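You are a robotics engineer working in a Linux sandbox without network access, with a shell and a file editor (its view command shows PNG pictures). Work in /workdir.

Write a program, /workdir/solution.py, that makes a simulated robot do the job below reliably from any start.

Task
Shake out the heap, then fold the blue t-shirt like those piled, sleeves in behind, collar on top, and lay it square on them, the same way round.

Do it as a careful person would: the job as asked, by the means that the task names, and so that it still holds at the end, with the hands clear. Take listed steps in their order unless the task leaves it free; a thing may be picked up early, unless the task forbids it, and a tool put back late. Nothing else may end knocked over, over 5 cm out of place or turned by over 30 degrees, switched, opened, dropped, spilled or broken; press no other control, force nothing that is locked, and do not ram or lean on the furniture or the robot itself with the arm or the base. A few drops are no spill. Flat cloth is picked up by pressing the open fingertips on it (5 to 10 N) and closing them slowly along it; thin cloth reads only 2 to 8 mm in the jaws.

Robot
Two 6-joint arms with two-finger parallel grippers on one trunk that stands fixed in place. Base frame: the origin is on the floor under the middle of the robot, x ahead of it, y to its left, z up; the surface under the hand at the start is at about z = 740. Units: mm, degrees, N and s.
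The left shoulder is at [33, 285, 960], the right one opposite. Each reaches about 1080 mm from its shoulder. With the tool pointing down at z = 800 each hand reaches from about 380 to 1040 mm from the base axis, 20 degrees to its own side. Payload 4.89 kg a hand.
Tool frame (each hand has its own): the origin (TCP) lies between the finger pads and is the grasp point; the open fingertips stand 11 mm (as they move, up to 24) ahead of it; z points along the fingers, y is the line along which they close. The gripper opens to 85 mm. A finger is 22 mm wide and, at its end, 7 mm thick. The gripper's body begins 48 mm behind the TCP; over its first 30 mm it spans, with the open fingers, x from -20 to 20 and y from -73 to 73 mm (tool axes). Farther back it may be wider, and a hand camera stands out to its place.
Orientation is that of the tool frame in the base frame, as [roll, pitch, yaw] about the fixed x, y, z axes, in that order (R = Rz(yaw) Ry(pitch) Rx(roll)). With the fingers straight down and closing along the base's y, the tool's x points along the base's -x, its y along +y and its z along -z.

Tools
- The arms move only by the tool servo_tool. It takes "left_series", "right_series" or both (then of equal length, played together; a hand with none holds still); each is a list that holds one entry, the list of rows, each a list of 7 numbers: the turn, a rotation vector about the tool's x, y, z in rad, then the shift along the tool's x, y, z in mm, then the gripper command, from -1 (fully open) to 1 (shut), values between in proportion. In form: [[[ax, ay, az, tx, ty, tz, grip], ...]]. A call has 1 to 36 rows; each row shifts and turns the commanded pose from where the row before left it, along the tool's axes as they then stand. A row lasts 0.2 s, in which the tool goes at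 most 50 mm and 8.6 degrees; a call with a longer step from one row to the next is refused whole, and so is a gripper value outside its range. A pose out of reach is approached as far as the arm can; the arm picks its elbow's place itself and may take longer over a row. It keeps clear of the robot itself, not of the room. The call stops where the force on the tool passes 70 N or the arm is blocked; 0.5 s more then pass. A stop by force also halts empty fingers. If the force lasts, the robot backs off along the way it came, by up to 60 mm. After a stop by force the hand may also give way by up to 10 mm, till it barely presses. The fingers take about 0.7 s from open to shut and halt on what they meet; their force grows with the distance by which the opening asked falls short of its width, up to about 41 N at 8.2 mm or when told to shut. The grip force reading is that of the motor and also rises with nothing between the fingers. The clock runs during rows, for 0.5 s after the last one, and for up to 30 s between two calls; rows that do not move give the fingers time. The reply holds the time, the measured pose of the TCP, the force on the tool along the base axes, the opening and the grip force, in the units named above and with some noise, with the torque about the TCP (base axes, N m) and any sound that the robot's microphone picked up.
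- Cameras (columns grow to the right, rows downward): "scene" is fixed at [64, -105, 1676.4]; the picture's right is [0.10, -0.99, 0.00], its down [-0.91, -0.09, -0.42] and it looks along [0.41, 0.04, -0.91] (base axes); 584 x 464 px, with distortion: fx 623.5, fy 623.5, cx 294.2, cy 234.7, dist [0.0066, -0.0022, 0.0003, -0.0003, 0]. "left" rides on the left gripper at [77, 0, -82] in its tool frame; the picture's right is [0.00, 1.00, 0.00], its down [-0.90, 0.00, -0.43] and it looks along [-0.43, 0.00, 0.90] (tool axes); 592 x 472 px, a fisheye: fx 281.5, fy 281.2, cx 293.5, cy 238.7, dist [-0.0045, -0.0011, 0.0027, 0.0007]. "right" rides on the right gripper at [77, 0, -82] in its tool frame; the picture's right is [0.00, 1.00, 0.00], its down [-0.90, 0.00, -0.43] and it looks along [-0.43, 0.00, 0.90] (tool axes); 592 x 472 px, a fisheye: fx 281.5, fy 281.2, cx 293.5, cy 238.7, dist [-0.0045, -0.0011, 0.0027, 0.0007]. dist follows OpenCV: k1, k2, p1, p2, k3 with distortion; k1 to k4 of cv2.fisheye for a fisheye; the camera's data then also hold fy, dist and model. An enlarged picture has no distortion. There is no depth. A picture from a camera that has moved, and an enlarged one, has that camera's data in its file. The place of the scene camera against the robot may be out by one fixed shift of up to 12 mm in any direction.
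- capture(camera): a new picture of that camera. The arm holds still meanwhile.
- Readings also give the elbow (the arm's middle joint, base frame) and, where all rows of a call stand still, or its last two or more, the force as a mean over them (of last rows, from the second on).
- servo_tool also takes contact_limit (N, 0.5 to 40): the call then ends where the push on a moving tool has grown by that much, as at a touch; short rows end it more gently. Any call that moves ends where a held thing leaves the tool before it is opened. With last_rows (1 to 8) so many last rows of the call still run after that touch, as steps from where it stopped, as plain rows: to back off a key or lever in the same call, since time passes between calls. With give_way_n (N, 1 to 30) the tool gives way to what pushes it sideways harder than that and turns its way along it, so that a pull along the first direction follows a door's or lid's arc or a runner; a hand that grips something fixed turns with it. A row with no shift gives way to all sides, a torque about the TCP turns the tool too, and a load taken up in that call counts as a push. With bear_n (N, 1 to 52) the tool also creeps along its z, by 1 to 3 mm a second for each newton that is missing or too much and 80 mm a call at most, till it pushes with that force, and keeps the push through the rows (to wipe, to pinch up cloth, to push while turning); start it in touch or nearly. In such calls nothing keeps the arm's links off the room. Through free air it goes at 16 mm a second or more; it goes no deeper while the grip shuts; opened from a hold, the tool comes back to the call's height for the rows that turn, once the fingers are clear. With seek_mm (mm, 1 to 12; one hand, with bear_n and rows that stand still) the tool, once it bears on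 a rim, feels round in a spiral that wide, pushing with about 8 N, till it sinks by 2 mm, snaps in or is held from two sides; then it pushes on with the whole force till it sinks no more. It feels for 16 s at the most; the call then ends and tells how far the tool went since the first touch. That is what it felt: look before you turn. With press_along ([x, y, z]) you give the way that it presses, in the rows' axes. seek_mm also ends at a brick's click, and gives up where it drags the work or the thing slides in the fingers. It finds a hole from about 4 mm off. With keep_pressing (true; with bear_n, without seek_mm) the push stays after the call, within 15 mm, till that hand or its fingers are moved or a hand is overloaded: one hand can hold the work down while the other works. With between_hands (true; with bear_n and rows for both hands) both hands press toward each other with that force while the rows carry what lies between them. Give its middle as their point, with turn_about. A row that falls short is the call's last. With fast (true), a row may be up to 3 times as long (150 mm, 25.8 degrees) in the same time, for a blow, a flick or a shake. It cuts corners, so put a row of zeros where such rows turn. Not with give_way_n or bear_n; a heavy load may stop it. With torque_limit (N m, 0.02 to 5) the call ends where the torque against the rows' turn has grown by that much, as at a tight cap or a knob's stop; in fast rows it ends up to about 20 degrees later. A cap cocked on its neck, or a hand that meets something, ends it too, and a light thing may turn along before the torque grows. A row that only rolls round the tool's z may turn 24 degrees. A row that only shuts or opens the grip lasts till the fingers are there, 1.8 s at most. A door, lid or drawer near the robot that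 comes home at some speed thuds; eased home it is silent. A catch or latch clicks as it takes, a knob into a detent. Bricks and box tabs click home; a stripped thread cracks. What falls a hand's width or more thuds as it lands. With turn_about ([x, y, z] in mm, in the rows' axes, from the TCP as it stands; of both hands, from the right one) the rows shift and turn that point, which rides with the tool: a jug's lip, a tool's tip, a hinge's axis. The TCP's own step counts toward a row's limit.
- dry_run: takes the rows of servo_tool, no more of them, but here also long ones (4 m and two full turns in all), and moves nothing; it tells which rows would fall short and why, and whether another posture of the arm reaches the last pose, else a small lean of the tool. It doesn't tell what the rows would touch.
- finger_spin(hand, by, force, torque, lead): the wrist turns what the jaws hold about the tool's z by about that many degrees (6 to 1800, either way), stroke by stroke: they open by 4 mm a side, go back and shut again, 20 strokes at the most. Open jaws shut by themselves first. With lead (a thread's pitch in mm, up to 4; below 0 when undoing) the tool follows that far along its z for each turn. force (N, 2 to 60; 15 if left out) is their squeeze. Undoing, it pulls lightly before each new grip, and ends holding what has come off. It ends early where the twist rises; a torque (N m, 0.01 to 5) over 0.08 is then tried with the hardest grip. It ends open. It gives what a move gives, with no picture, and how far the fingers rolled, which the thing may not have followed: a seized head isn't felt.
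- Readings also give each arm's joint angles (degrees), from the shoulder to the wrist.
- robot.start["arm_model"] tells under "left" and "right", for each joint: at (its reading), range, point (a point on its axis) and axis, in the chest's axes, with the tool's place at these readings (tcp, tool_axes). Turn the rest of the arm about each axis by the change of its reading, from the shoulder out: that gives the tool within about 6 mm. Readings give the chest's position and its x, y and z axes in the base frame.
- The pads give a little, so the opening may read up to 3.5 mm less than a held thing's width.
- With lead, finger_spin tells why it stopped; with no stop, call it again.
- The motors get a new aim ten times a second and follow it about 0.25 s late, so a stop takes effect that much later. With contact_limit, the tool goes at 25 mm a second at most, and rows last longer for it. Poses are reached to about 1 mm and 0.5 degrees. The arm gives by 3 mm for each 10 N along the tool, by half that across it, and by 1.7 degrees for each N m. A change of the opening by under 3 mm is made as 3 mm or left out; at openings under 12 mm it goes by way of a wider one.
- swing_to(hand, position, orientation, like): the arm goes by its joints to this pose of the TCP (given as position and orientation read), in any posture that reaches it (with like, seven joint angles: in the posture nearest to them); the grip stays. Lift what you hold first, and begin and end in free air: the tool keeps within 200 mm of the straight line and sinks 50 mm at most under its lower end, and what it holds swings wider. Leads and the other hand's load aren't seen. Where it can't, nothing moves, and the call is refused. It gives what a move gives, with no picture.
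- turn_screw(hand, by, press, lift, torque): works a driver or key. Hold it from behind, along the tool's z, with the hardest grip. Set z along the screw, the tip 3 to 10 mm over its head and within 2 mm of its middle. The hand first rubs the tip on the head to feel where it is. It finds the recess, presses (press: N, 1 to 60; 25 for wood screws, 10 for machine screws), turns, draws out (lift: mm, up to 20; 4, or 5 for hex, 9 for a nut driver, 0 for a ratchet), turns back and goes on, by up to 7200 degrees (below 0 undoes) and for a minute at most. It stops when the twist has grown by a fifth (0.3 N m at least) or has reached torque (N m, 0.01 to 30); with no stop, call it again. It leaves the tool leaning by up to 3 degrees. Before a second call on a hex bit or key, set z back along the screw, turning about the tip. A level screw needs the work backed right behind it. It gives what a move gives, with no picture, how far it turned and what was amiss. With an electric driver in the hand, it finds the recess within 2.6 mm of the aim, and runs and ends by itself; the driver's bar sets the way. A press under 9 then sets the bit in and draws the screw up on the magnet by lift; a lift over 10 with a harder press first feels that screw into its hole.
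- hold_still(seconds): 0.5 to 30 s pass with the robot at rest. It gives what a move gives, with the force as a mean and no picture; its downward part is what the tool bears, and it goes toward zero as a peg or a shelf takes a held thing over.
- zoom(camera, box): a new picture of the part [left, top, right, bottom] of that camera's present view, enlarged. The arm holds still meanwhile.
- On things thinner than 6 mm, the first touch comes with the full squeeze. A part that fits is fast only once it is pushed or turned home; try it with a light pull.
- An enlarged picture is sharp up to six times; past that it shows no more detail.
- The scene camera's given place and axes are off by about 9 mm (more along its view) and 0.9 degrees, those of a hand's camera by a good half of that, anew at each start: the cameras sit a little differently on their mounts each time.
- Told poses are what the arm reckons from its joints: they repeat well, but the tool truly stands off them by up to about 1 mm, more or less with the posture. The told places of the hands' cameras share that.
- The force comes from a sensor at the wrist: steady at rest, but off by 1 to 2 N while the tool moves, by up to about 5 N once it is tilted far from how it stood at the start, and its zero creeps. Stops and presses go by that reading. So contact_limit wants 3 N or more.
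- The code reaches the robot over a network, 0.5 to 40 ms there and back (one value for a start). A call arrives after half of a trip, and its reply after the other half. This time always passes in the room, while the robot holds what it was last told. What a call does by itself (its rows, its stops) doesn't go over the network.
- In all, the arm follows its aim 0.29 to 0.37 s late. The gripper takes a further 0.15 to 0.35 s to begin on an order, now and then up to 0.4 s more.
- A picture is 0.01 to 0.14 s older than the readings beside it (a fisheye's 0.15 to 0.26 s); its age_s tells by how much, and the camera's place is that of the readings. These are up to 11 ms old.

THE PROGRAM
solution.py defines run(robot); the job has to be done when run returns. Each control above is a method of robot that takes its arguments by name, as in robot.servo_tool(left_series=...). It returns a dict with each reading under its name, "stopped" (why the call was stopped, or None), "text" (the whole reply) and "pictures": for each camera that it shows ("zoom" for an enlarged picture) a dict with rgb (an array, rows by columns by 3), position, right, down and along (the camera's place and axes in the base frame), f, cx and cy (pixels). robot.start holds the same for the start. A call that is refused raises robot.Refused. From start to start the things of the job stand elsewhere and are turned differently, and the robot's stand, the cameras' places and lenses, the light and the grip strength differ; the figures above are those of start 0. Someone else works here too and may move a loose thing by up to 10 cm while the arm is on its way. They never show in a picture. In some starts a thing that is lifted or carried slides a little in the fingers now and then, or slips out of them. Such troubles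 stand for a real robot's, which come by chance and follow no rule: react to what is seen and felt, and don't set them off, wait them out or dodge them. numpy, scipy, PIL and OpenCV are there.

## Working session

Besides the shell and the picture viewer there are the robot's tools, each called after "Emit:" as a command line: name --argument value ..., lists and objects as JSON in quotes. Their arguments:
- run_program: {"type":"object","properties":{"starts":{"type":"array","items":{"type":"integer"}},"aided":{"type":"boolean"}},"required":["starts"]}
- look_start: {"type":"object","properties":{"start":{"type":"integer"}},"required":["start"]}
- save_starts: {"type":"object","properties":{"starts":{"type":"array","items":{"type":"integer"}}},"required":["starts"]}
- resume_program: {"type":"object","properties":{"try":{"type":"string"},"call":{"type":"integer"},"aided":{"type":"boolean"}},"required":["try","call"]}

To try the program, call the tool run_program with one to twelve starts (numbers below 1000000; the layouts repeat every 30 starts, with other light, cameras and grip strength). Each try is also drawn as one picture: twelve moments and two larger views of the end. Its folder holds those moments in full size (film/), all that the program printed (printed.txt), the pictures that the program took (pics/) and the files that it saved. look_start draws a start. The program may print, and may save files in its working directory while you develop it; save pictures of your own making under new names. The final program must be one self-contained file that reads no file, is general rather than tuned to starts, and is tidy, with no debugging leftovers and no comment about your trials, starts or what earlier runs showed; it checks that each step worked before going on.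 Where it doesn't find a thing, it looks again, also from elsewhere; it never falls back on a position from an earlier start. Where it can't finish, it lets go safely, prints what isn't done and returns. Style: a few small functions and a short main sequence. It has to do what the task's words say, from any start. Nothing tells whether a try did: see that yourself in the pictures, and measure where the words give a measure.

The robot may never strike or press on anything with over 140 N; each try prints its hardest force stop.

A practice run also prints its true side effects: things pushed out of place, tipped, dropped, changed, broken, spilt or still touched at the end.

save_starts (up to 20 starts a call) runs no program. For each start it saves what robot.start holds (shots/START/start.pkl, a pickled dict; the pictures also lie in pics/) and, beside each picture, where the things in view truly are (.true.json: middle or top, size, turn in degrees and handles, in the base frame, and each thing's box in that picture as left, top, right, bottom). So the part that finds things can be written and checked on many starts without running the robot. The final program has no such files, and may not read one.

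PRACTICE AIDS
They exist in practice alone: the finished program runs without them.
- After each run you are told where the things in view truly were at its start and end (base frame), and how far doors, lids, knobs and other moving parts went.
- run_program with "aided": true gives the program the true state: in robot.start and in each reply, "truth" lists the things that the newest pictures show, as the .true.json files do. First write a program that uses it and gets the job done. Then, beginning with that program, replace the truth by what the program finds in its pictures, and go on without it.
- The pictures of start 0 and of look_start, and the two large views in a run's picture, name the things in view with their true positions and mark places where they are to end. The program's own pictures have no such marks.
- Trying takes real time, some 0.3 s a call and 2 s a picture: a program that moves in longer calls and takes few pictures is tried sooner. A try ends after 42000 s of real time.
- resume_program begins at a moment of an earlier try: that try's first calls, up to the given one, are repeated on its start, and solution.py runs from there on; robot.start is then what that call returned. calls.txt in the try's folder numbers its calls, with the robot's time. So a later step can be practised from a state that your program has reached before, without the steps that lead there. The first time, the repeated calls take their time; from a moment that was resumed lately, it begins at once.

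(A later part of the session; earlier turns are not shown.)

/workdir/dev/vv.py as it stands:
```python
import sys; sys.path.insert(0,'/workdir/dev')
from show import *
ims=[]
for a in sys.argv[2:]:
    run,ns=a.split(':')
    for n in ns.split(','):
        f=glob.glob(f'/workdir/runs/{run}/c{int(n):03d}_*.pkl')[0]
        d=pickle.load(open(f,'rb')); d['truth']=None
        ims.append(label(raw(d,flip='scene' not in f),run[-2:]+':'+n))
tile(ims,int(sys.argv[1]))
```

View /workdir/out/m1.png

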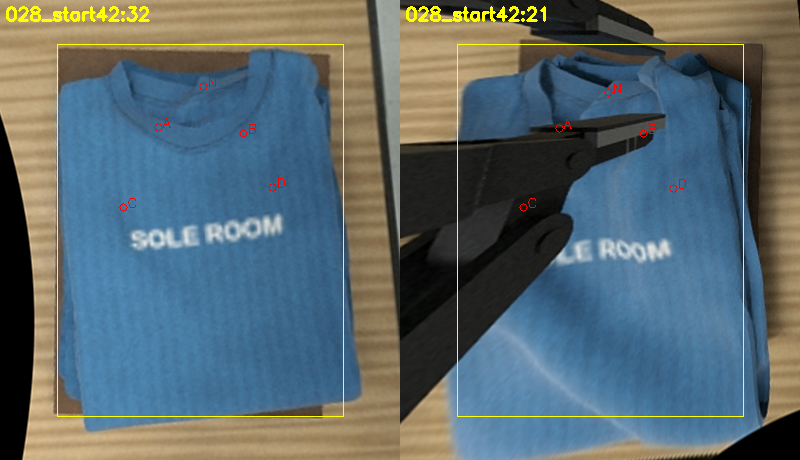

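View /workdir/out/m.png

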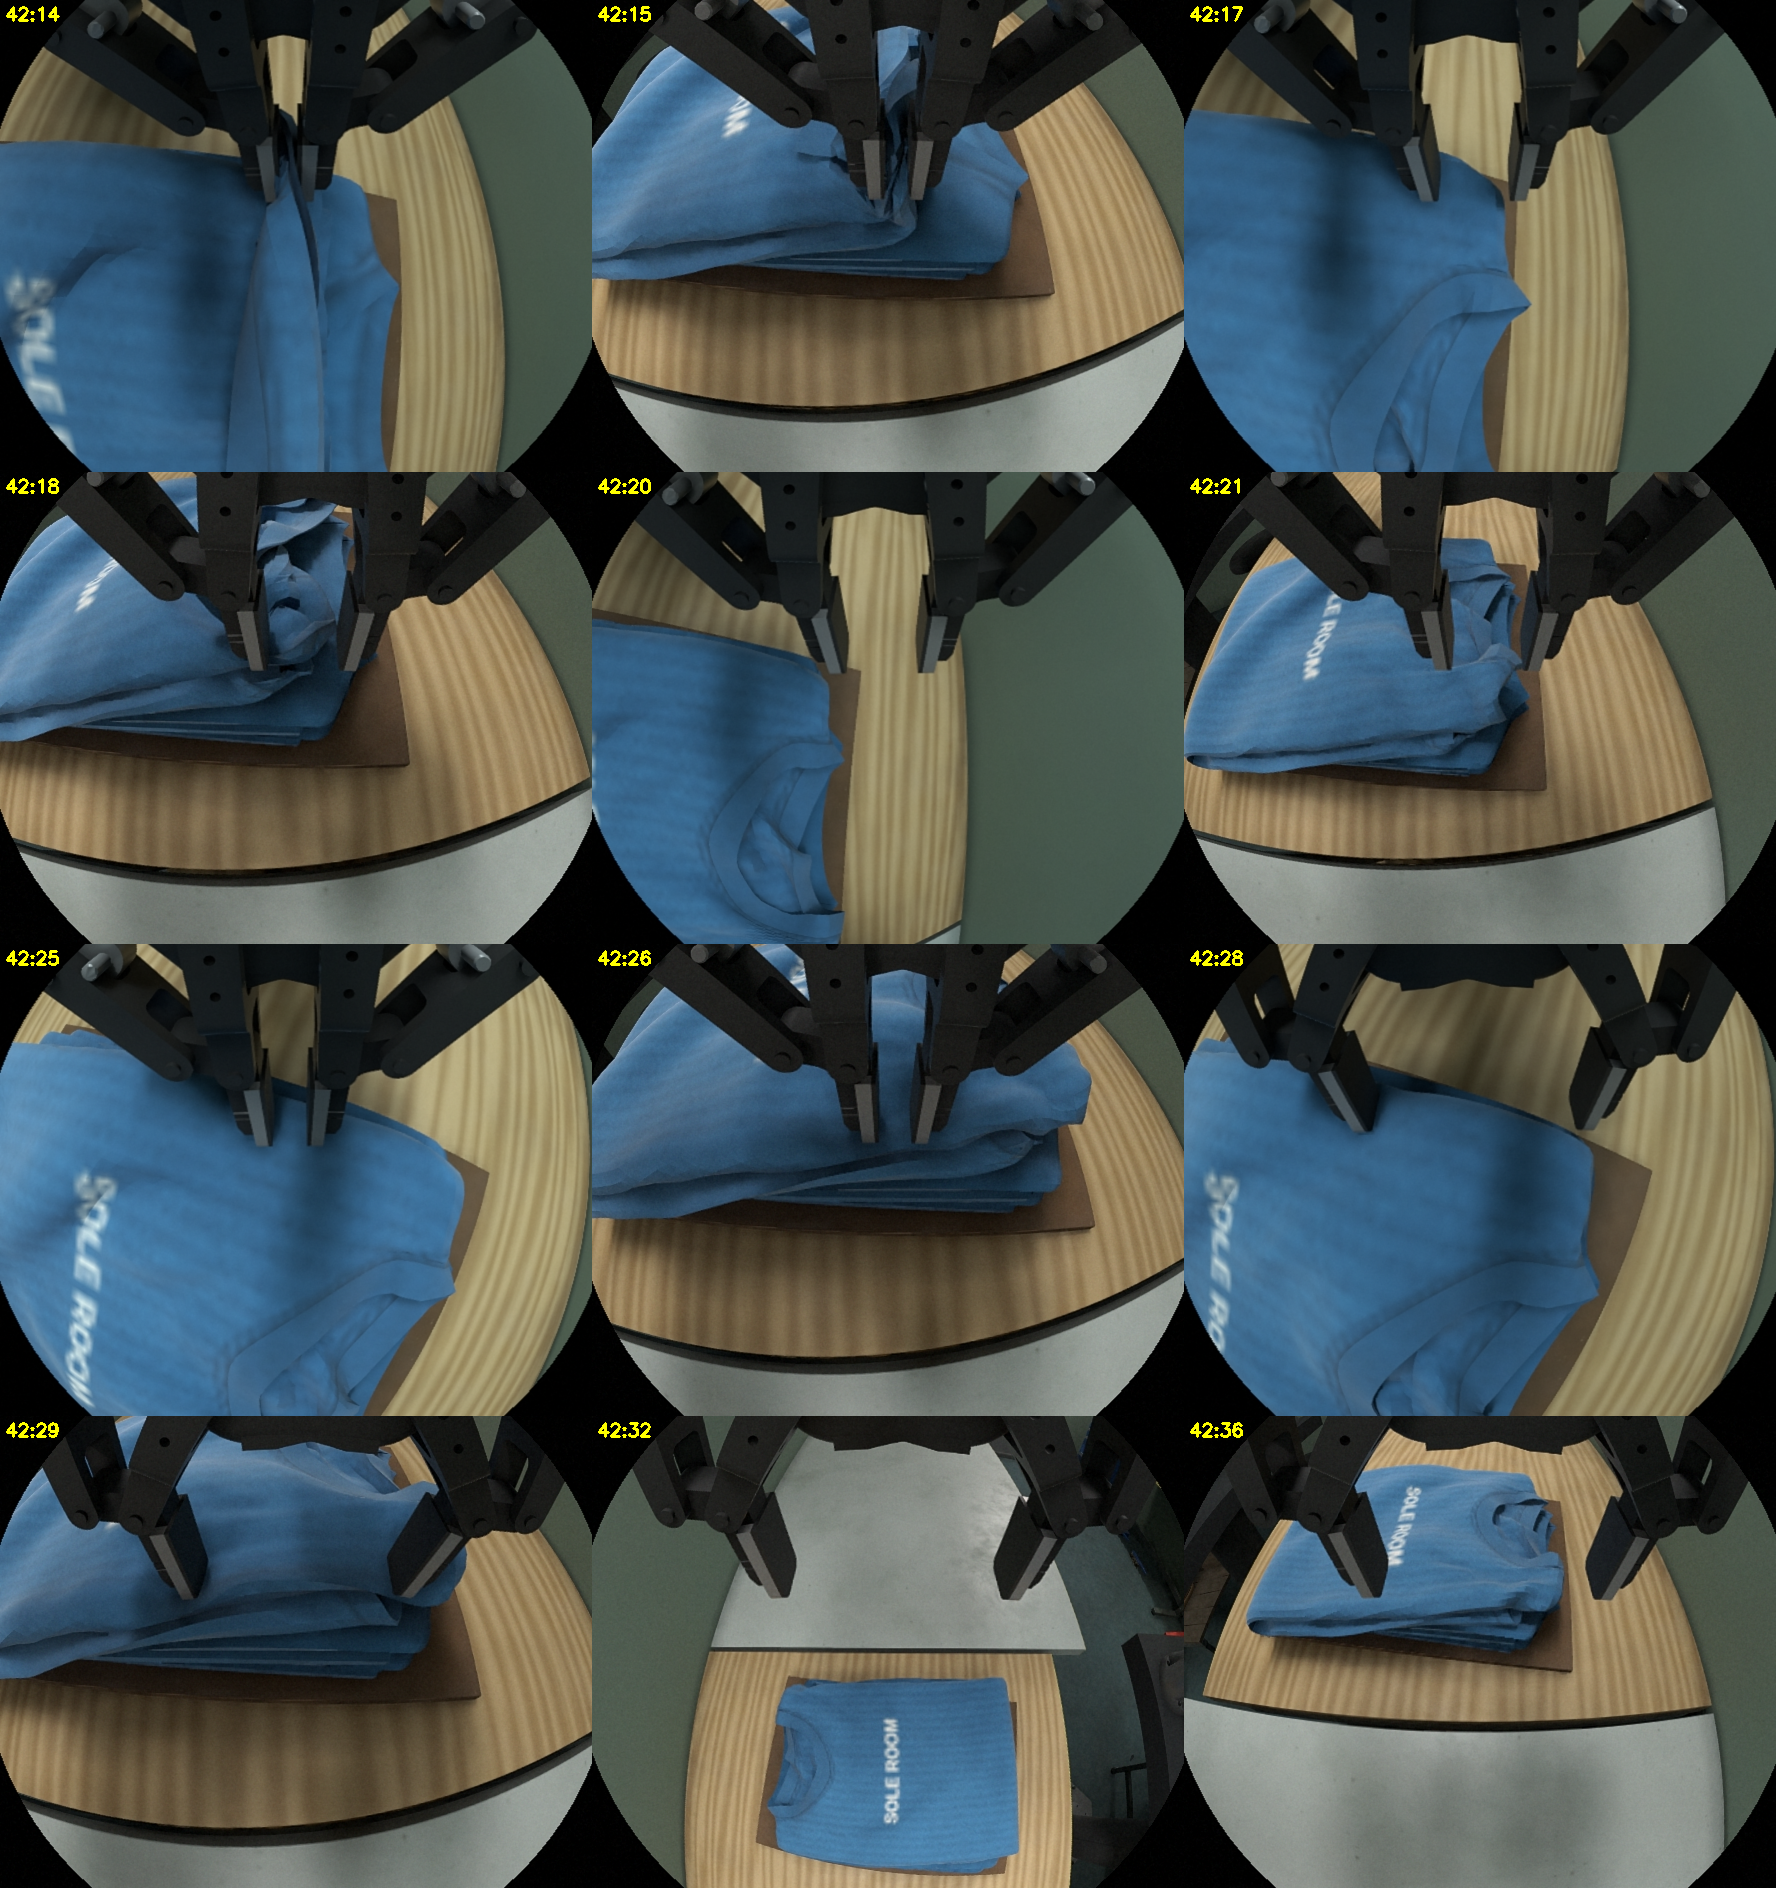

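```bash
cd /workdir; head -30 runs/028*/log.txt; echo; cat runs/026*/log.txt | head -50; diff <(sed -n '/^def lay_on_pile/,/^def take_off/p' runs/026_start42/solution.py) /dev/null; python dev/vv.py 3 028_start42:5,10,11 026_start42:5,10,11
```

```text
#1 rows 9 t=162.2 (+2.4) real 107 |l [641 194 784] F[-1.6 -1.2  1.9] w4.0 |r [418 196 783] F[0.8 0.3 0.7] w6.0 
#2 rows 8 t=165.1 (+2.9) real 109 |l [640 230 856] F[0.2 0.3 0.2] w30.0 |r [422   5 963] F[ 0.2  0.5 -0.9] w30.0 
#3 rows 12 t=168.1 (+3.0) real 5 |l [ 530   71 1124] F[ 0.1  0.6 -0.4] w30.0 |r [ 718 -388 1126] F[ 0.1  1.1 -0.9] w30.0 
#4 cap right [[569, 236, 750], [486, 227, 750], [614, 189, 746], [456, 181, 751]] [532.0, 307.0, 742.0] 0.28
#5 cap left
strip [522.9 325.1] 92.82 len 376.71 w [267.3 280.7] bulge 10.41 skew 4.33 letters 0
pile [ 716.6 -312. ] -5.87 357.72 281.11 pins {'left': array([635.3, 271.1]), 'right': array([416.3, 260.4])} hem 82.43 bite 80
#6 rows 4 t=169.9 (+1.8) real 3 |l [ 674  312 1013] F[-0.7 -0.3  0.3] w30.0 
#7 rows 12 t=172.9 (+3.0) real 20 |l [638 272 784] F[-0.3 -0.3  0.8] w80.8 |r [419 263 786] F[ 0.   1.1 -0.2] w80.4 
#8 rows 3 t=174.8 (+1.9) real 79 |l [637 273 756] F[-2.5  0.1 11.4] w83.2 |r [415 263 758] F[1.4 1.5 4.4] w80.8 
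press left 731.3 10.6 right 731.3 4.6
#9 rows 15 t=179.0 (+4.2) real 245 |l [638 237 772] F[-1.5  3.3  8.9] w8.0 |r [417 226 771] F[ 2.   4.1 11.1] w9.6 
snap pinched
#10 cap left
#11 cap right [[570, 229, 755], [485, 223, 752], [612, 187, 747], [456, 180, 751]] [536.0, 250.0, 748.0] 0.23
#12 rows 14 t=182.6 (+3.6) real 194 |l [ 473 -176 1128] F[ 0.2 -1.  -0.5] w6.8 |r [ 447 -399 1126] F[-0.4  1.6 -1. ] w8.8 
#13 rows 18 t=186.8 (+4.2) real 222 |l [ 809 -204  832] F[-0.8 -1.8  2. ] w6.4 |r [ 794 -431  835] F[-1.2  2.1  1.5] w8.8 
snap landed
#14 cap left
#15 cap right [[827, -280, 811], [805, -367, 802], [750, -238, 800], [753, -389, 798]] [784.0, -310.0, 818.0] 0.23
#16 rows 4 t=188.7 (+1.9) real 91 |l [ 850 -208  834] F[ 0.1 -0.9  0.4] w30.4 |r [ 839 -437  827] F[-0.3  0.9  0.3] w29.6 
snap swept
#17 cap left
#18 cap right [[825, -282, 796], [810, -365, 796], [750, -238, 802], [753, -389, 800]] [849.0, -336.0, 805.0] 0.26
#19 rows 6 t=190.5 (+1.8) real 62 |l [ 859 -208  903] F[ 0.4 -0.7  0.1] w30.4 |r [ 848 -438  909] F[-0.1  1.  -0.8] w29.6 
snap risen
#20 cap left
#21 cap right [[824, -282, 795], [810, -365, 795], [749, -238, 803], [753, -389, 801]] [855.0, -335.0, 789.0] 0.27
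#22 rows 4 t=192.9 (+2.4) real 65 |l [ 790 -200  831] F[ 0.   0.1 -0.2] w14.4 |r [ 769 -430  834] F[-0.3  0.4 -0.7] w13.6 
#23 rows 3 t=194.1 (+1.2) real 61 |l [ 789 -200  821] F[ 0.5 -0.6  1.6] w14.4 |r [ 769 -430  820] F[-1.9  0.7  5.7] w13.6 

#1 rows 10 t=162.4 (+2.6) real 132 |l [641 232 784] F[-0.8 -0.8  2. ] w4.0 |r [418 234 783] F[0.8 0.4 0.8] w6.0 
#2 rows 8 t=165.2 (+2.8) real 120 |l [640 268 856] F[ 0.  -0.1 -0.4] w30.0 |r [422  44 964] F[ 0.   0.5 -0.6] w30.0 
#3 rows 12 t=168.2 (+3.0) real 40 |l [ 529   70 1123] F[ 0.   0.5 -0.5] w30.0 |r [ 719 -389 1125] F[-0.3  0.8 -0.5] w30.0 
#4 cap right [[570, 274, 744], [485, 264, 749], [614, 189, 748], [455, 182, 753]] [533.0, 307.0, 742.0] 0.28
#5 cap left
strip [528.3 323. ] 90.81 len 357.84 w [268.4 290.2] bulge 2.74 skew 0.26 letters 0
pile [ 715.9 -311.7] -5.9 356.77 280.95 pins {'left': array([639. , 283.2]), 'right': array([418.7, 280.1])} hem 44.67 bite 70.67
#6 rows 4 t=170.0 (+1.8) real 6 |l [ 679  324 1012] F[-0.4 -0.3  0.3] w30.0 
#7 rows 12 t=173.0 (+3.0) real 25 |l [640 284 784] F[-0.7  0.   0. ] w70.0 |r [418 280 783] F[-0.1  0.5  0.1] w70.8 
#8 rows 3 t=174.2 (+1.2) real 54 |l [641 285 760] F[-1.6  0.2  6.6] w70.8 |r [418 282 760] F[0.5 0.9 4.5] w71.6 
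press left 733.9 6.6 right 733.9 4.4
#9 rows 13 t=178.0 (+3.8) real 231 |l [640 254 771] F[-2.   2.6 12.3] w8.4 |r [417 251 771] F[-0.6  3.  10.8] w8.8 
snap pinched
#10 cap left
#11 cap right [[570, 253, 771], [483, 254, 760], [614, 192, 748], [456, 185, 753]] [532.0, 269.0, 752.0] 0.24
#12 rows 14 t=181.6 (+3.6) real 305 |l [ 474 -174 1131] F[-0.5 -1.2 -0.9] w8.0 |r [ 451 -401 1127] F[-0.8  2.1 -1.2] w7.6 
#13 rows 12 t=184.7 (+3.1) real 416 |l [ 728 -197  855] F[-0.1 -1.4 -0.2] w8.0 |r [ 709 -425  857] F[-1.   1.1 -0.5] w7.6 
snap draped
#14 cap scene
#15 cap left
#16 cap right [[727, -268, 856], [715, -356, 842], [647, -226, 803], [643, -371, 798]] [702.0, -306.0, 843.0] 0.2
#17 rows 5 t=186.5 (+1.8) real 124 |l [ 818 -205  831] F[-2.  -1.6  1.5] w8.0 |r [ 804 -433  832] F[-2.6  2.3  1.8] w8.0 
snap landed
#18 cap scene
#19 cap left
#20 cap right [[815, -277, 839], [814, -368, 819], [741, -236, 800], [727, -381, 797]] [795.0, -316.0, 818.0] 0.23
#21 rows 4 t=189.1 (+2.6) real 127 |l [ 866 -207  829] F[-0.1 -1.4  0.9] w30.0 |r [ 857 -440  822] F[-1.4  0.3 -0.1] w30.0 
snap swept
#22 cap left
#23 cap right [[859, -292, 796], [838, -366, 796], [743, -236, 800], [728, -382, 796]] [862.0, -321.0, 817.0] 0.26
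#24 rows 23 t=194.3 (+5.2) real 70 |l [ 694  455 1104] F[0.1 0.5 0.2] w85.2 |r [ 715 -389 1124] F[-0.3  0.8 -1. ] w85.2 
snap end
#25 cap scene
#26 cap right [[859, -292, 796], [837, -366, 796], [743, -236, 801], [727, -381, 797]] [875.0, -323.0, 794.0] 0.27
topped over 0.0 print 794 731 [-6.3 -0.3] [-7.6  0.6]
slope -0.02
topped True
#27 rows 10 t=197.1 (+2.8) real 7 |r [ 716 -235 1124] F[-0.3  0.1 -0.8] w85.2 
snap turned
#28 cap right [[859, -292, 796], [837, -366, 796], [743, -236, 801], [727, -381, 797]] [875.0, -323.0, 794.0] 0.27
#29 rows 4 t=199.3 (+2.2) real 5 |r [ 805 -510  933] F[ 0.2  0.7 -0.2] w85.2 
snap turned
#30 cap right [[859, -292, 796], [837, -366, 796], [743, -236, 801], [727, -381, 797]] [875.0, -323.0, 794.0] 0.27
1,33d0
< def lay_on_pile(arms, bench, packet):
<     """Lift the face-down packet by its collar end, all layers together, and draw it face up onto the pile."""
<     pile, hem = bench.pile, 2 * packet.length + ROLL - HEM[1]
<     inner, side = np.clip(hem + 32, 60, 86), packet.widths[0] / 2 - 24
<     bite = min(inner - 6, 78)
<     points = {h: packet.place(-SIDE[h] * side, inner - bite / 2) for h in HANDS}
<     note("pile", pile.centre, pile.angle, pile.length, pile.width, "pins", points, "hem", hem, "bite", bite)  #DBG
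<     arms.go({LEFT: pose(LEFT, points[LEFT] + [40, 40], TABLE + 250, -20)})
<     pinch(arms, {h: (p, bearing(packet.up) - 90) for h, p in points.items()}, TABLE + 6.5, bite, -packet.up, 6.5)
<     snap(arms, "pinched", HANDS)  #DBG
<     hold, up = Hold(arms), unit(pile.angle)
<     down, leftward = turned(packet.collar - hold.centre, -bearing(packet.up))
<     angle = pile.angle + 90 - np.degrees(np.arcsin(unit(hold.angle) @ packet.up))
<     fold, hang = pile.centre - up * packet.length / 2 + across(up) * leftward, packet.length - down
<     start = fold - up * np.clip(fold[0] - side * up[1] - 213, 36, 75)
<     end, z = fold + up * (hang - 3), pile.top + hang
<     hold.go(hold.to(z=hold.z + 40, step=40, span=hold.span + 4), hold.to(hold.centre - packet.up * 170, z - 15, step=70),
<             *hold.lift(start, z + 45, angle)[1:], hold.to(), hold.to())
<     hold.go(hold.to(z=z - 30, step=26), hold.to(fold - up * 10, z - 52, step=28),
<             hold.to(end - up * 95, pile.top + 48, step=45))
<     snap(arms, "draped", ("scene", "left", "right"))  #DBG
<     hold.go(hold.to(end - up * 55, pile.top + 26, step=25), hold.to(end, pile.top + 22, step=19))
<     snap(arms, "landed", ("scene", "left", "right"))  #DBG
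<     ends = arms.poses({h: (within(h, p[:2] + 55 * up, 1036), pile.top + 15, p[3]) for h, p in arms.pose.items()})
<     arms.go({"grip": dict.fromkeys(HANDS, 30.0)},
<             dict({h: p + [0, 0, touch_height(p, 30), 0, 0, 0] for h, p in ends.items()}, step=20))
<     snap(arms, "swept", HANDS)  #DBG
<     arms.go(arms.poses({h: (p[:2] - up * 10, pile.top + 110, p[3]) for h, p in arms.pose.items()}),
<             hold.to(end - up * 60, pile.top + 220) | {"grip": dict.fromkeys(HANDS, OPEN)},
<             {LEFT: look_poses(bench)[LEFT]}, above(RIGHT, pile.centre, -90))
< 
< 
< def take_off_pile(arms, bench, shift):
```

```bash
cd /workdir; cat dev/p1_arms.py; cat dev/e11.py; cat dev/r4.py; cat dev/debug.py; cat dev/mk.sh dev/mkr.sh
```

```text
"""Shake out the t-shirt, fold it like those on the pile and lay it on them."""
import cv2
import numpy as np
from scipy.spatial import cKDTree
from scipy.spatial.transform import Rotation

TABLE = 740.0
LEFT, RIGHT = HANDS = ("left", "right")
SIDE = {LEFT: 1, RIGHT: -1}
ARM_BASE = {LEFT: np.array([60.0, 420.0, 960.0]), RIGHT: np.array([60.0, -420.0, 960.0])}
TIP = 24.0          # shut fingertips ahead of the TCP
WRIST = 266.0       # wrist behind the shut fingertips
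OPEN = 85.0
CAMERA = 77.0       # camera beside the TCP
GIVE = 0.3          # mm that the arm yields to each newton
BITE = 50.0         # opening with which flat cloth is pinched
TAUT = 1.5          # pull between the hands at which cloth is taut
DROP = 530.0        # height from which the shirt hangs clear of the table by one side
WIDTH, LENGTH = 276.0, 357.0    # the folded shirt
ROLL = 6.0          # cloth taken up by the turn of a fold


class Trouble(Exception):
    """A step did not work; the hands let go and the shirt is looked at anew."""


def unit(degrees):
    a = np.radians(degrees)
    return np.array([np.cos(a), np.sin(a)])


def bearing(v):
    return np.degrees(np.arctan2(v[1], v[0]))


def across(v):
    """v turned a quarter to the left."""
    return np.stack([-v[..., 1], v[..., 0]], -1)


# ---------------------------------------------------------------- the arms
# A pose is [x, y, z of the shut fingertips, yaw, lean towards x, lean towards y].

def attitude(p):
    lean = Rotation.from_rotvec([p[5], -p[4], 0], degrees=True)
    return lean * Rotation.from_euler("ZY", [p[3], 180], degrees=True)


def heading(hand, xy):
    """Bearing of the plane in which the arm reaches for xy."""
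    d = np.asarray(xy)[:2] - ARM_BASE[hand][:2]
    return bearing(d) + SIDE[hand] * np.degrees(np.arcsin(min(1, 134 / np.hypot(*d))))


def extension(hand, tip, leans):
    """Distance from shoulder to wrist for each lean of the fingers."""
    along = Rotation.from_rotvec(np.c_[leans[:, 1], -leans[:, 0], 0 * leans[:, 0]], degrees=True).apply([0, 0, -1])
    w = tip - WRIST * along - ARM_BASE[hand]
    r = np.maximum(np.hypot(w[:, 0], w[:, 1]), 135)
    plane = np.arctan2(w[:, 1], w[:, 0]) + SIDE[hand] * np.arcsin(134 / r)
    pitch = np.arctan2(along[:, 0] * np.cos(plane) + along[:, 1] * np.sin(plane), -along[:, 2])
    return np.hypot(np.sqrt(r * r - 134 ** 2) - 100 * np.cos(pitch), w[:, 2] - 100 * np.sin(pitch))


def pose(hand, xy, z, yaw, level=False, lean=np.zeros(2)):
    """Fingers down, leaning no more than reach asks; `level` keeps both tips equally high."""
    tip = np.array([xy[0], xy[1], z], float)
    plane = heading(hand, tip)
    yaw = np.clip(yaw, plane - 168, plane + 168)
    more = np.arange(-34.0, 35) if level else np.arange(-30.0, 100)
    leans = lean + more[:, None] * unit(yaw if level else plane) - level * (lean @ unit(yaw + 90)) * unit(yaw + 90)
    reach = extension(hand, tip, leans)
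    strain = np.maximum(reach - 785, 0) + np.maximum(270 - reach, 0)
    return np.r_[tip, yaw, leans[np.argmin(strain + 0.3 * np.abs(more))]]


def level_yaw(hand, xy, yaw):
    """The yaw nearest to this one at which the hand reaches xy with both fingertips on the table."""
    for share in np.linspace(0, 1, 7):
        nearer = yaw + share * ((heading(hand, xy) - yaw + 90) % 180 - 90)
        p = pose(hand, xy, TABLE + 30, nearer, level=True)
        if extension(hand, p[:3], p[None, 4:])[0] < 788:
            break
    return nearer


def radius(hand, xy):
    return np.linalg.norm(xy - ARM_BASE[hand][:2], axis=-1)


def within(hand, xy, most):
    """The point nearest to xy within this radius of the arm's base."""
    return xy - (xy - ARM_BASE[hand][:2]) * max(1 - most / radius(hand, xy), 0)


def farthest(hand, y, radius):
    """The greatest x at this y within `radius` of the arm's base."""
    base = ARM_BASE[hand]
    return base[0] + np.sqrt(max(radius ** 2 - (y - base[1]) ** 2, 0))


class Arms:
    def __init__(self, robot):
        self.robot, self.reading = robot, robot.start
        self.opening = {h: OPEN if self.width(h) > 12 else 0.0 for h in HANDS}
        self.pose = {h: self.measured(h) for h in HANDS}
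        self.corner = np.full(2, np.inf)
        self.mount = {h: np.zeros(3) for h in HANDS}

    def poses(self, places, level=False):
        """A pose for each hand's (xy, z, yaw). Wrists lean away from each other, the trunk and the walls."""
        apart, most = np.zeros(2), {h: 0.0 if radius(h, place[0]) > 900 else 32.0 for h, place in places.items()}
        x, y = places[LEFT][0] if LEFT in places else (0, 0)
        outward = np.clip((470 - x) / 4, 0, 50) * np.clip((-y - 60) / 160, 0, 1)
        for _ in range(4):
            result = {}
            for h, (xy, z, yaw) in places.items():
                lean = -SIDE[h] * unit(bearing(apart)) * min(np.linalg.norm(apart), most[h])
                lean += np.clip((xy - self.corner + [115, 90]) / [2, 4.5], 0, [30, 16]) - [outward, 0]
                result[h] = pose(h, xy, z, yaw, level, lean)
            if len(result) == 2:
                gap = np.subtract(*(result[h][:2] - attitude(result[h]).apply([0, 0, WRIST])[:2] for h in HANDS))
                apart += unit(bearing(gap)) * max(245 + 35 * (0 in most.values()) - np.linalg.norm(gap), 0) / 9
        return result

    def width(self, hand):
        return self.reading[hand + "_grip_width"]

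    def holds(self, hand, least=0.4):
        return self.opening[hand] == 0 and self.width(hand) > least

    def force(self, hand):
        return np.array(self.reading[hand + "_force"], float)

    def tool(self, hand):
        turn = Rotation.from_euler("xyz", self.reading[hand + "_orientation"], degrees=True)
        return np.array(self.reading[hand + "_position"], float), turn

    def measured(self, hand):
        tcp, turn = self.tool(hand)
        along = turn.apply([0, 0, 1])
        lean = unit(bearing(along)) * np.degrees(np.arccos(np.clip(-along[2], -1, 1)))
        upright = Rotation.from_rotvec([-lean[1], lean[0], 0], degrees=True) * turn
        plane = heading(hand, tcp)
        yaw = plane + (bearing(upright.apply([-1, 0, 0])) - plane + 180) % 360 - 180
        return np.r_[tcp + TIP * along, yaw, lean]

    def rows(self, hand, track):
        at, turn = self.tool(hand)
        last, rows = self.pose[hand], []
        for p, opening in track:
            step = np.zeros(6)
            if not np.array_equal(p, last):
                aim = attitude(p)
                tcp = p[:3] - aim.apply([0, 0, TIP])
                step = np.r_[(turn.inv() * aim).as_rotvec(), turn.inv().apply(tcp - at)]
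                at, turn, last = tcp, aim, p
            rows.append([*step.tolist(), float(1 - 2 * opening / OPEN)])
        return rows

    def go(self, *legs, **options):
        """Each leg is a dict: a pose for left and right, `grip` ({hand: opening}), `step` (mm a row)."""
        now, opening = dict(self.pose), dict(self.opening)
        hands = [h for h in HANDS if any(h in leg or h in leg.get("grip", ()) for leg in legs)]
        tracks = {h: [] for h in hands}
        for leg in legs:
            opening.update(leg.get("grip", {}))
            gap = {h: leg.get(h, now[h]) - now[h] for h in hands}
            n = max(max(np.linalg.norm(g[:3]) / leg.get("step", 90), np.linalg.norm(g[3:]) / 18)
                    for g in gap.values())
            n = max(1, int(np.ceil(n - 0.1)))
            for h in hands:
                tracks[h] += [(now[h] + gap[h] * (k / n), opening[h]) for k in range(1, n + 1)]
                now[h] = tracks[h][-1][0]
        for first in range(0, len(tracks[hands[0]]), 36):
            self.play({h: t[first:first + 36] for h, t in tracks.items()}, options or {"fast": True})

    def play(self, tracks, options):
        series = {h + "_series": [self.rows(h, t)] for h, t in tracks.items()}
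        try:
            self.reading = self.robot.servo_tool(**series, **options)
        except self.robot.Refused as why:
            self.pose = {h: self.measured(h) for h in HANDS}
            raise Trouble(f"a move was refused: {why}")
        stopped = self.reading["stopped"]
        if any(np.linalg.norm((self.measured(h) - track[-1][0])[:3]) > 40 for h, track in tracks.items()):
            stopped = stopped or "an arm fell short of its aim"
        for h, track in tracks.items():
            self.pose[h], self.opening[h] = track[-1]
            if stopped or np.linalg.norm((self.measured(h) - self.pose[h])[:3]) > 4:
                self.pose[h] = self.measured(h)
            if stopped:
                self.opening[h] = min(self.width(h), OPEN) if self.width(h) > 12 else 0.0
        if stopped:
            raise Trouble(stopped)

    def picture(self, camera):
        pic = self.robot.capture(camera=camera)["pictures"][camera]
        if camera == "scene": return pic  #DBG
        return dict(pic, position=pic["position"] + self.tool(camera)[1].apply(self.mount[camera]))



def fold(arms, bench, shirt, last):
    """The step that follows on a finished fold; None if that fold is not neat."""
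    if last == "half":
        packet = close_look(arms, bench, shirt.points.mean(0))
        tell_strip(packet); note("neat", packet.neat(LENGTH + 3))  #DBG
        if packet.neat(LENGTH + 3) or 300 < packet.length < 420:
            lay_on_pile(arms, bench, packet)
            snap(arms, "end", ("scene",))  #DBG
            good = bench.pile.is_topped(arms.picture(RIGHT))
            for p in (above(RIGHT, bench.pile.centre, 90), {RIGHT: pose(RIGHT, bench.pile.centre + [90, -200], TABLE + 170, 90)}):  #DBG
                arms.go(p); snap(arms, "turned", (RIGHT,))  #DBG
            if good:
                return "pile"
            arms.go(look_poses(bench))
            return "astray"
        arms.go(look_poses(bench))
    if last == "far side":
        strip = Strip(shirt)
        tell_strip(strip); note("neat", strip.neat(HEM[1] + 8))  #DBG
        if strip.neat(HEM[1] + 8) or (640 < strip.length < 720 and strip.bulge < 25):
            fold_in_half(arms, bench, strip)
            return "half"
        spread_by_side(arms, bench, {h: shirt.tip(h, lambda p: p @ [-1, SIDE[h]]) for h in HANDS})
        return "near side"


def fold_side(arms, bench, flank, last):
    """The step for a shirt that lies flat with its collar to the left; None if it is out of reach."""
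    face_up = flank.lettering > 200
    if last == "near side" and not face_up and flank.sleeve() is not None:
        crease = flank.crease()
        if crease is not None and reachable(bench, {RIGHT: flank.hem_corner()}):
            fold_far_side(arms, bench, flank, crease)
            return "far side"
    shoulder, hem = (WIDTH / 2 - 3, WIDTH / 2 - 12) if face_up else (176, 140)
    points = {LEFT: flank.shoulder(shoulder), RIGHT: flank.hem(hem)}
    if reachable(bench, points):
        spread_by_side(arms, bench, points, 0, -flank.out)
        return "near side" if face_up else "side"


def spread_by_flank(arms, bench, shirt, done):
    """The step for a shirt of which a shoulder can be made out; None if there is none."""
    flanks = [f for f in tell(shirt) if f.score > 0.69]
    if flanks and flanks[0].up @ unit(105) < 0:
        shake_by_tip(arms, bench, shirt, -flanks[0].up - [0.3, 0])
        return "tip"
    flanks = [f for f in flanks if f.up @ unit(105) > 0]
    for f in flanks:
        if f.side == -1 and f.square() and f.up[1] > 0.85 and (step := fold_side(arms, bench, f, done[-1])):
            return step
    choices = [({LEFT: f.shoulder(160), RIGHT: f.hem_corner()}, 54) for f in flanks]
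    for points, slant in choices + [(shirt.free_side() if done[-1] == "ends" else None, 0)]:
        if points and reachable(bench, points):
            spread_by_side(arms, bench, points, slant)
            return "side"


def open_out(arms, bench, shirt, done):
    """The step for a shirt in no known shape: it is shaken out by its tips."""
    (axis, extent), last = shirt.axis(), done[-1]
    if last == "tip" and (extent > 520 or done[-2:] == ["tip"] * 2):
        spread_by_ends(arms, bench, shirt, {LEFT: axis, RIGHT: -axis})
        return "ends"
    if last in ("ends", "side") and extent > 620 and done[-3:] != ["ends"] * 3 and done[-4:] != ["side"] * 4:
        way = 1 if last == "ends" else -1
        spread_by_ends(arms, bench, shirt, {LEFT: unit(90 + 24 * way), RIGHT: unit(-90 + 25 * way)})
        return "ends"
    shake_by_tip(arms, bench, shirt, axis if last == "tip" else -axis)
    return "tip"


def advance(arms, bench, done):
    """Look at the shirt and do what its state calls for. Gives the name of that step."""
    pics = [arms.picture(h) for h in HANDS]
    try:
        shirt = Shirt(pics, bench)
    except Trouble:
        note("=== look", done, "not in view")  #DBG
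        if "half" not in done:
            raise
        take_off_pile(arms, bench, ((-60, 70), (40, 70), (-60, 0))[len(done) % 3])
        return "heap"
    note("=== look", done, "extent", shirt.axis()[1], "area", len(shirt.points) * 4)  #DBG
    if step := fold(arms, bench, shirt, done[-1]):
        return step
    if done[-1] in ("survey", "half") or shirt.axis()[1] < 360:
        shake_heap(arms, bench, Shirt(pics, bench, TABLE + 55))
        return "heap"
    stuck = done[-4:] == ["side"] * 4
    return not stuck and spread_by_flank(arms, bench, shirt, done) or open_out(arms, bench, shirt, done)


def run(robot):
    arms = Arms(Logged(robot)); t0 = time.time()
    bench = survey(arms); note(bench.near, bench.far, bench.left, bench.pile.centre, bench.pile.angle, bench.pile.left)
    done = ["survey"]
    while "pile" not in done and len(done) < 18 and done.count('trouble') < 3:
        if time.time() - t0 > LIMIT + (3000 if done[-1] in ("near side", "far side", "half") else 800 if done[-1] == "astray" else 0):
            snap(arms, "timeout", HANDS); break
        try:
            done.append(advance(arms, bench, done))
        except Trouble as why:
            note("TROUBLE", why); done.append("trouble")
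            snap(arms, "trouble", ("scene",))
            try: put_down(arms, bench)
            except Trouble as why: note("TROUBLE2", why); done.append("trouble"); arms.go(look_poses(bench))
        except Exception:
            import traceback; note(traceback.format_exc()); break
    note("finished", done, time.time() - t0); print(done)
LIMIT = 6200


def run(robot):
    arms, bench, packet = resumed(robot, 383)
    try:
        lay_on_pile(arms, bench, packet)
    except Trouble as why:
        note("TROUBLE", why); snap(arms, "trouble", ("scene", "left", "right")); return
    views(arms, bench)


import pickle, time
np.set_printoptions(precision=1, suppress=True, linewidth=200)
def note(*a):
    with open('log.txt', 'a') as f: print(*[round(float(x), 2) if isinstance(x, (float, np.floating)) else x for x in a], file=f)
def snap(arms, tag, cams=('scene', 'right')):
    note('snap', tag)
    for c in cams: arms.picture(c)
class Logged:
    def __init__(s, robot):
        s.r, s.start, s.Refused, s.n, s.t = robot, robot.start, robot.Refused, 0, robot.start.get('time', 0); s.t0 = time.time()
    def servo_tool(s, **k):
        t = time.time(); r = s.r.servo_tool(**k); s.n += 1
        n = len(next(v for a, v in k.items() if 'series' in a)[0])
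        note(f"#{s.n} rows {n}{' bear' if 'bear_n' in k else ''} t={r['time']:.1f} (+{r['time']-s.t:.1f}) real {time.time()-t:.0f}",
             *[f"|{h[0]} {np.round(r[h+'_position']).astype(int)} F{np.array(r[h+'_force'])} w{r[h+'_grip_width']:.1f}" for h in HANDS if h+'_series' in k], r['stopped'] or '')
        if True: open('texts.txt', 'a').write(f"#{s.n}\n{r['text']}\n")
        s.t = r['time']; return r
    def keep(s, r, c):
        s.n += 1; tr = [t for t in r.get('truth') or [] if 'works' in t['name']]
        if type(s.r).__name__ != 'Mock':
            pickle.dump(dict(pic=r['pictures'][c], truth=tr[0] if tr else None, time=r.get('time')), open(f'c{s.n:03d}_{c}.pkl', 'wb'))
        note(f'#{s.n} cap {c}', *([np.array(tr[0]['own_corners']).astype(int).tolist(), tr[0]['neck'], tr[0]['lies_open']] if tr and c == 'right' else []))
        return r
    def capture(s, camera): return s.keep(s.r.capture(camera=camera), camera)
    def zoom(s, **k): return s.keep(s.r.zoom(**k), 'zoom')
    def __getattr__(s, k): return getattr(s.r, k)
def tell(shirt):
    fl = shirt.flanks()
    for f in fl: note('flank', f.side, 'score', f.score, 'share', f.match.share, f.match.origin, f.match.angle, 'corner', f.corner and f.corner.share, f.square(), 'letters', f.lettering)
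    return fl
def tell_strip(s):
    note('strip', s.collar, bearing(s.up), 'len', s.length, 'w', s.widths, 'bulge', s.bulge, 'skew', s.skew, 'letters', len(s.shirt.lettering) * 4)
cd /workdir/dev; cat p1_arms.py p2_see.py p3_shirt.py p4_do.py debug.py $1 > ../solution.py
cd /workdir/dev; cat p1_arms.py p2_see.py p3_shirt.py p4_do.py debug.py r0.py $1 > ../solution.py
```

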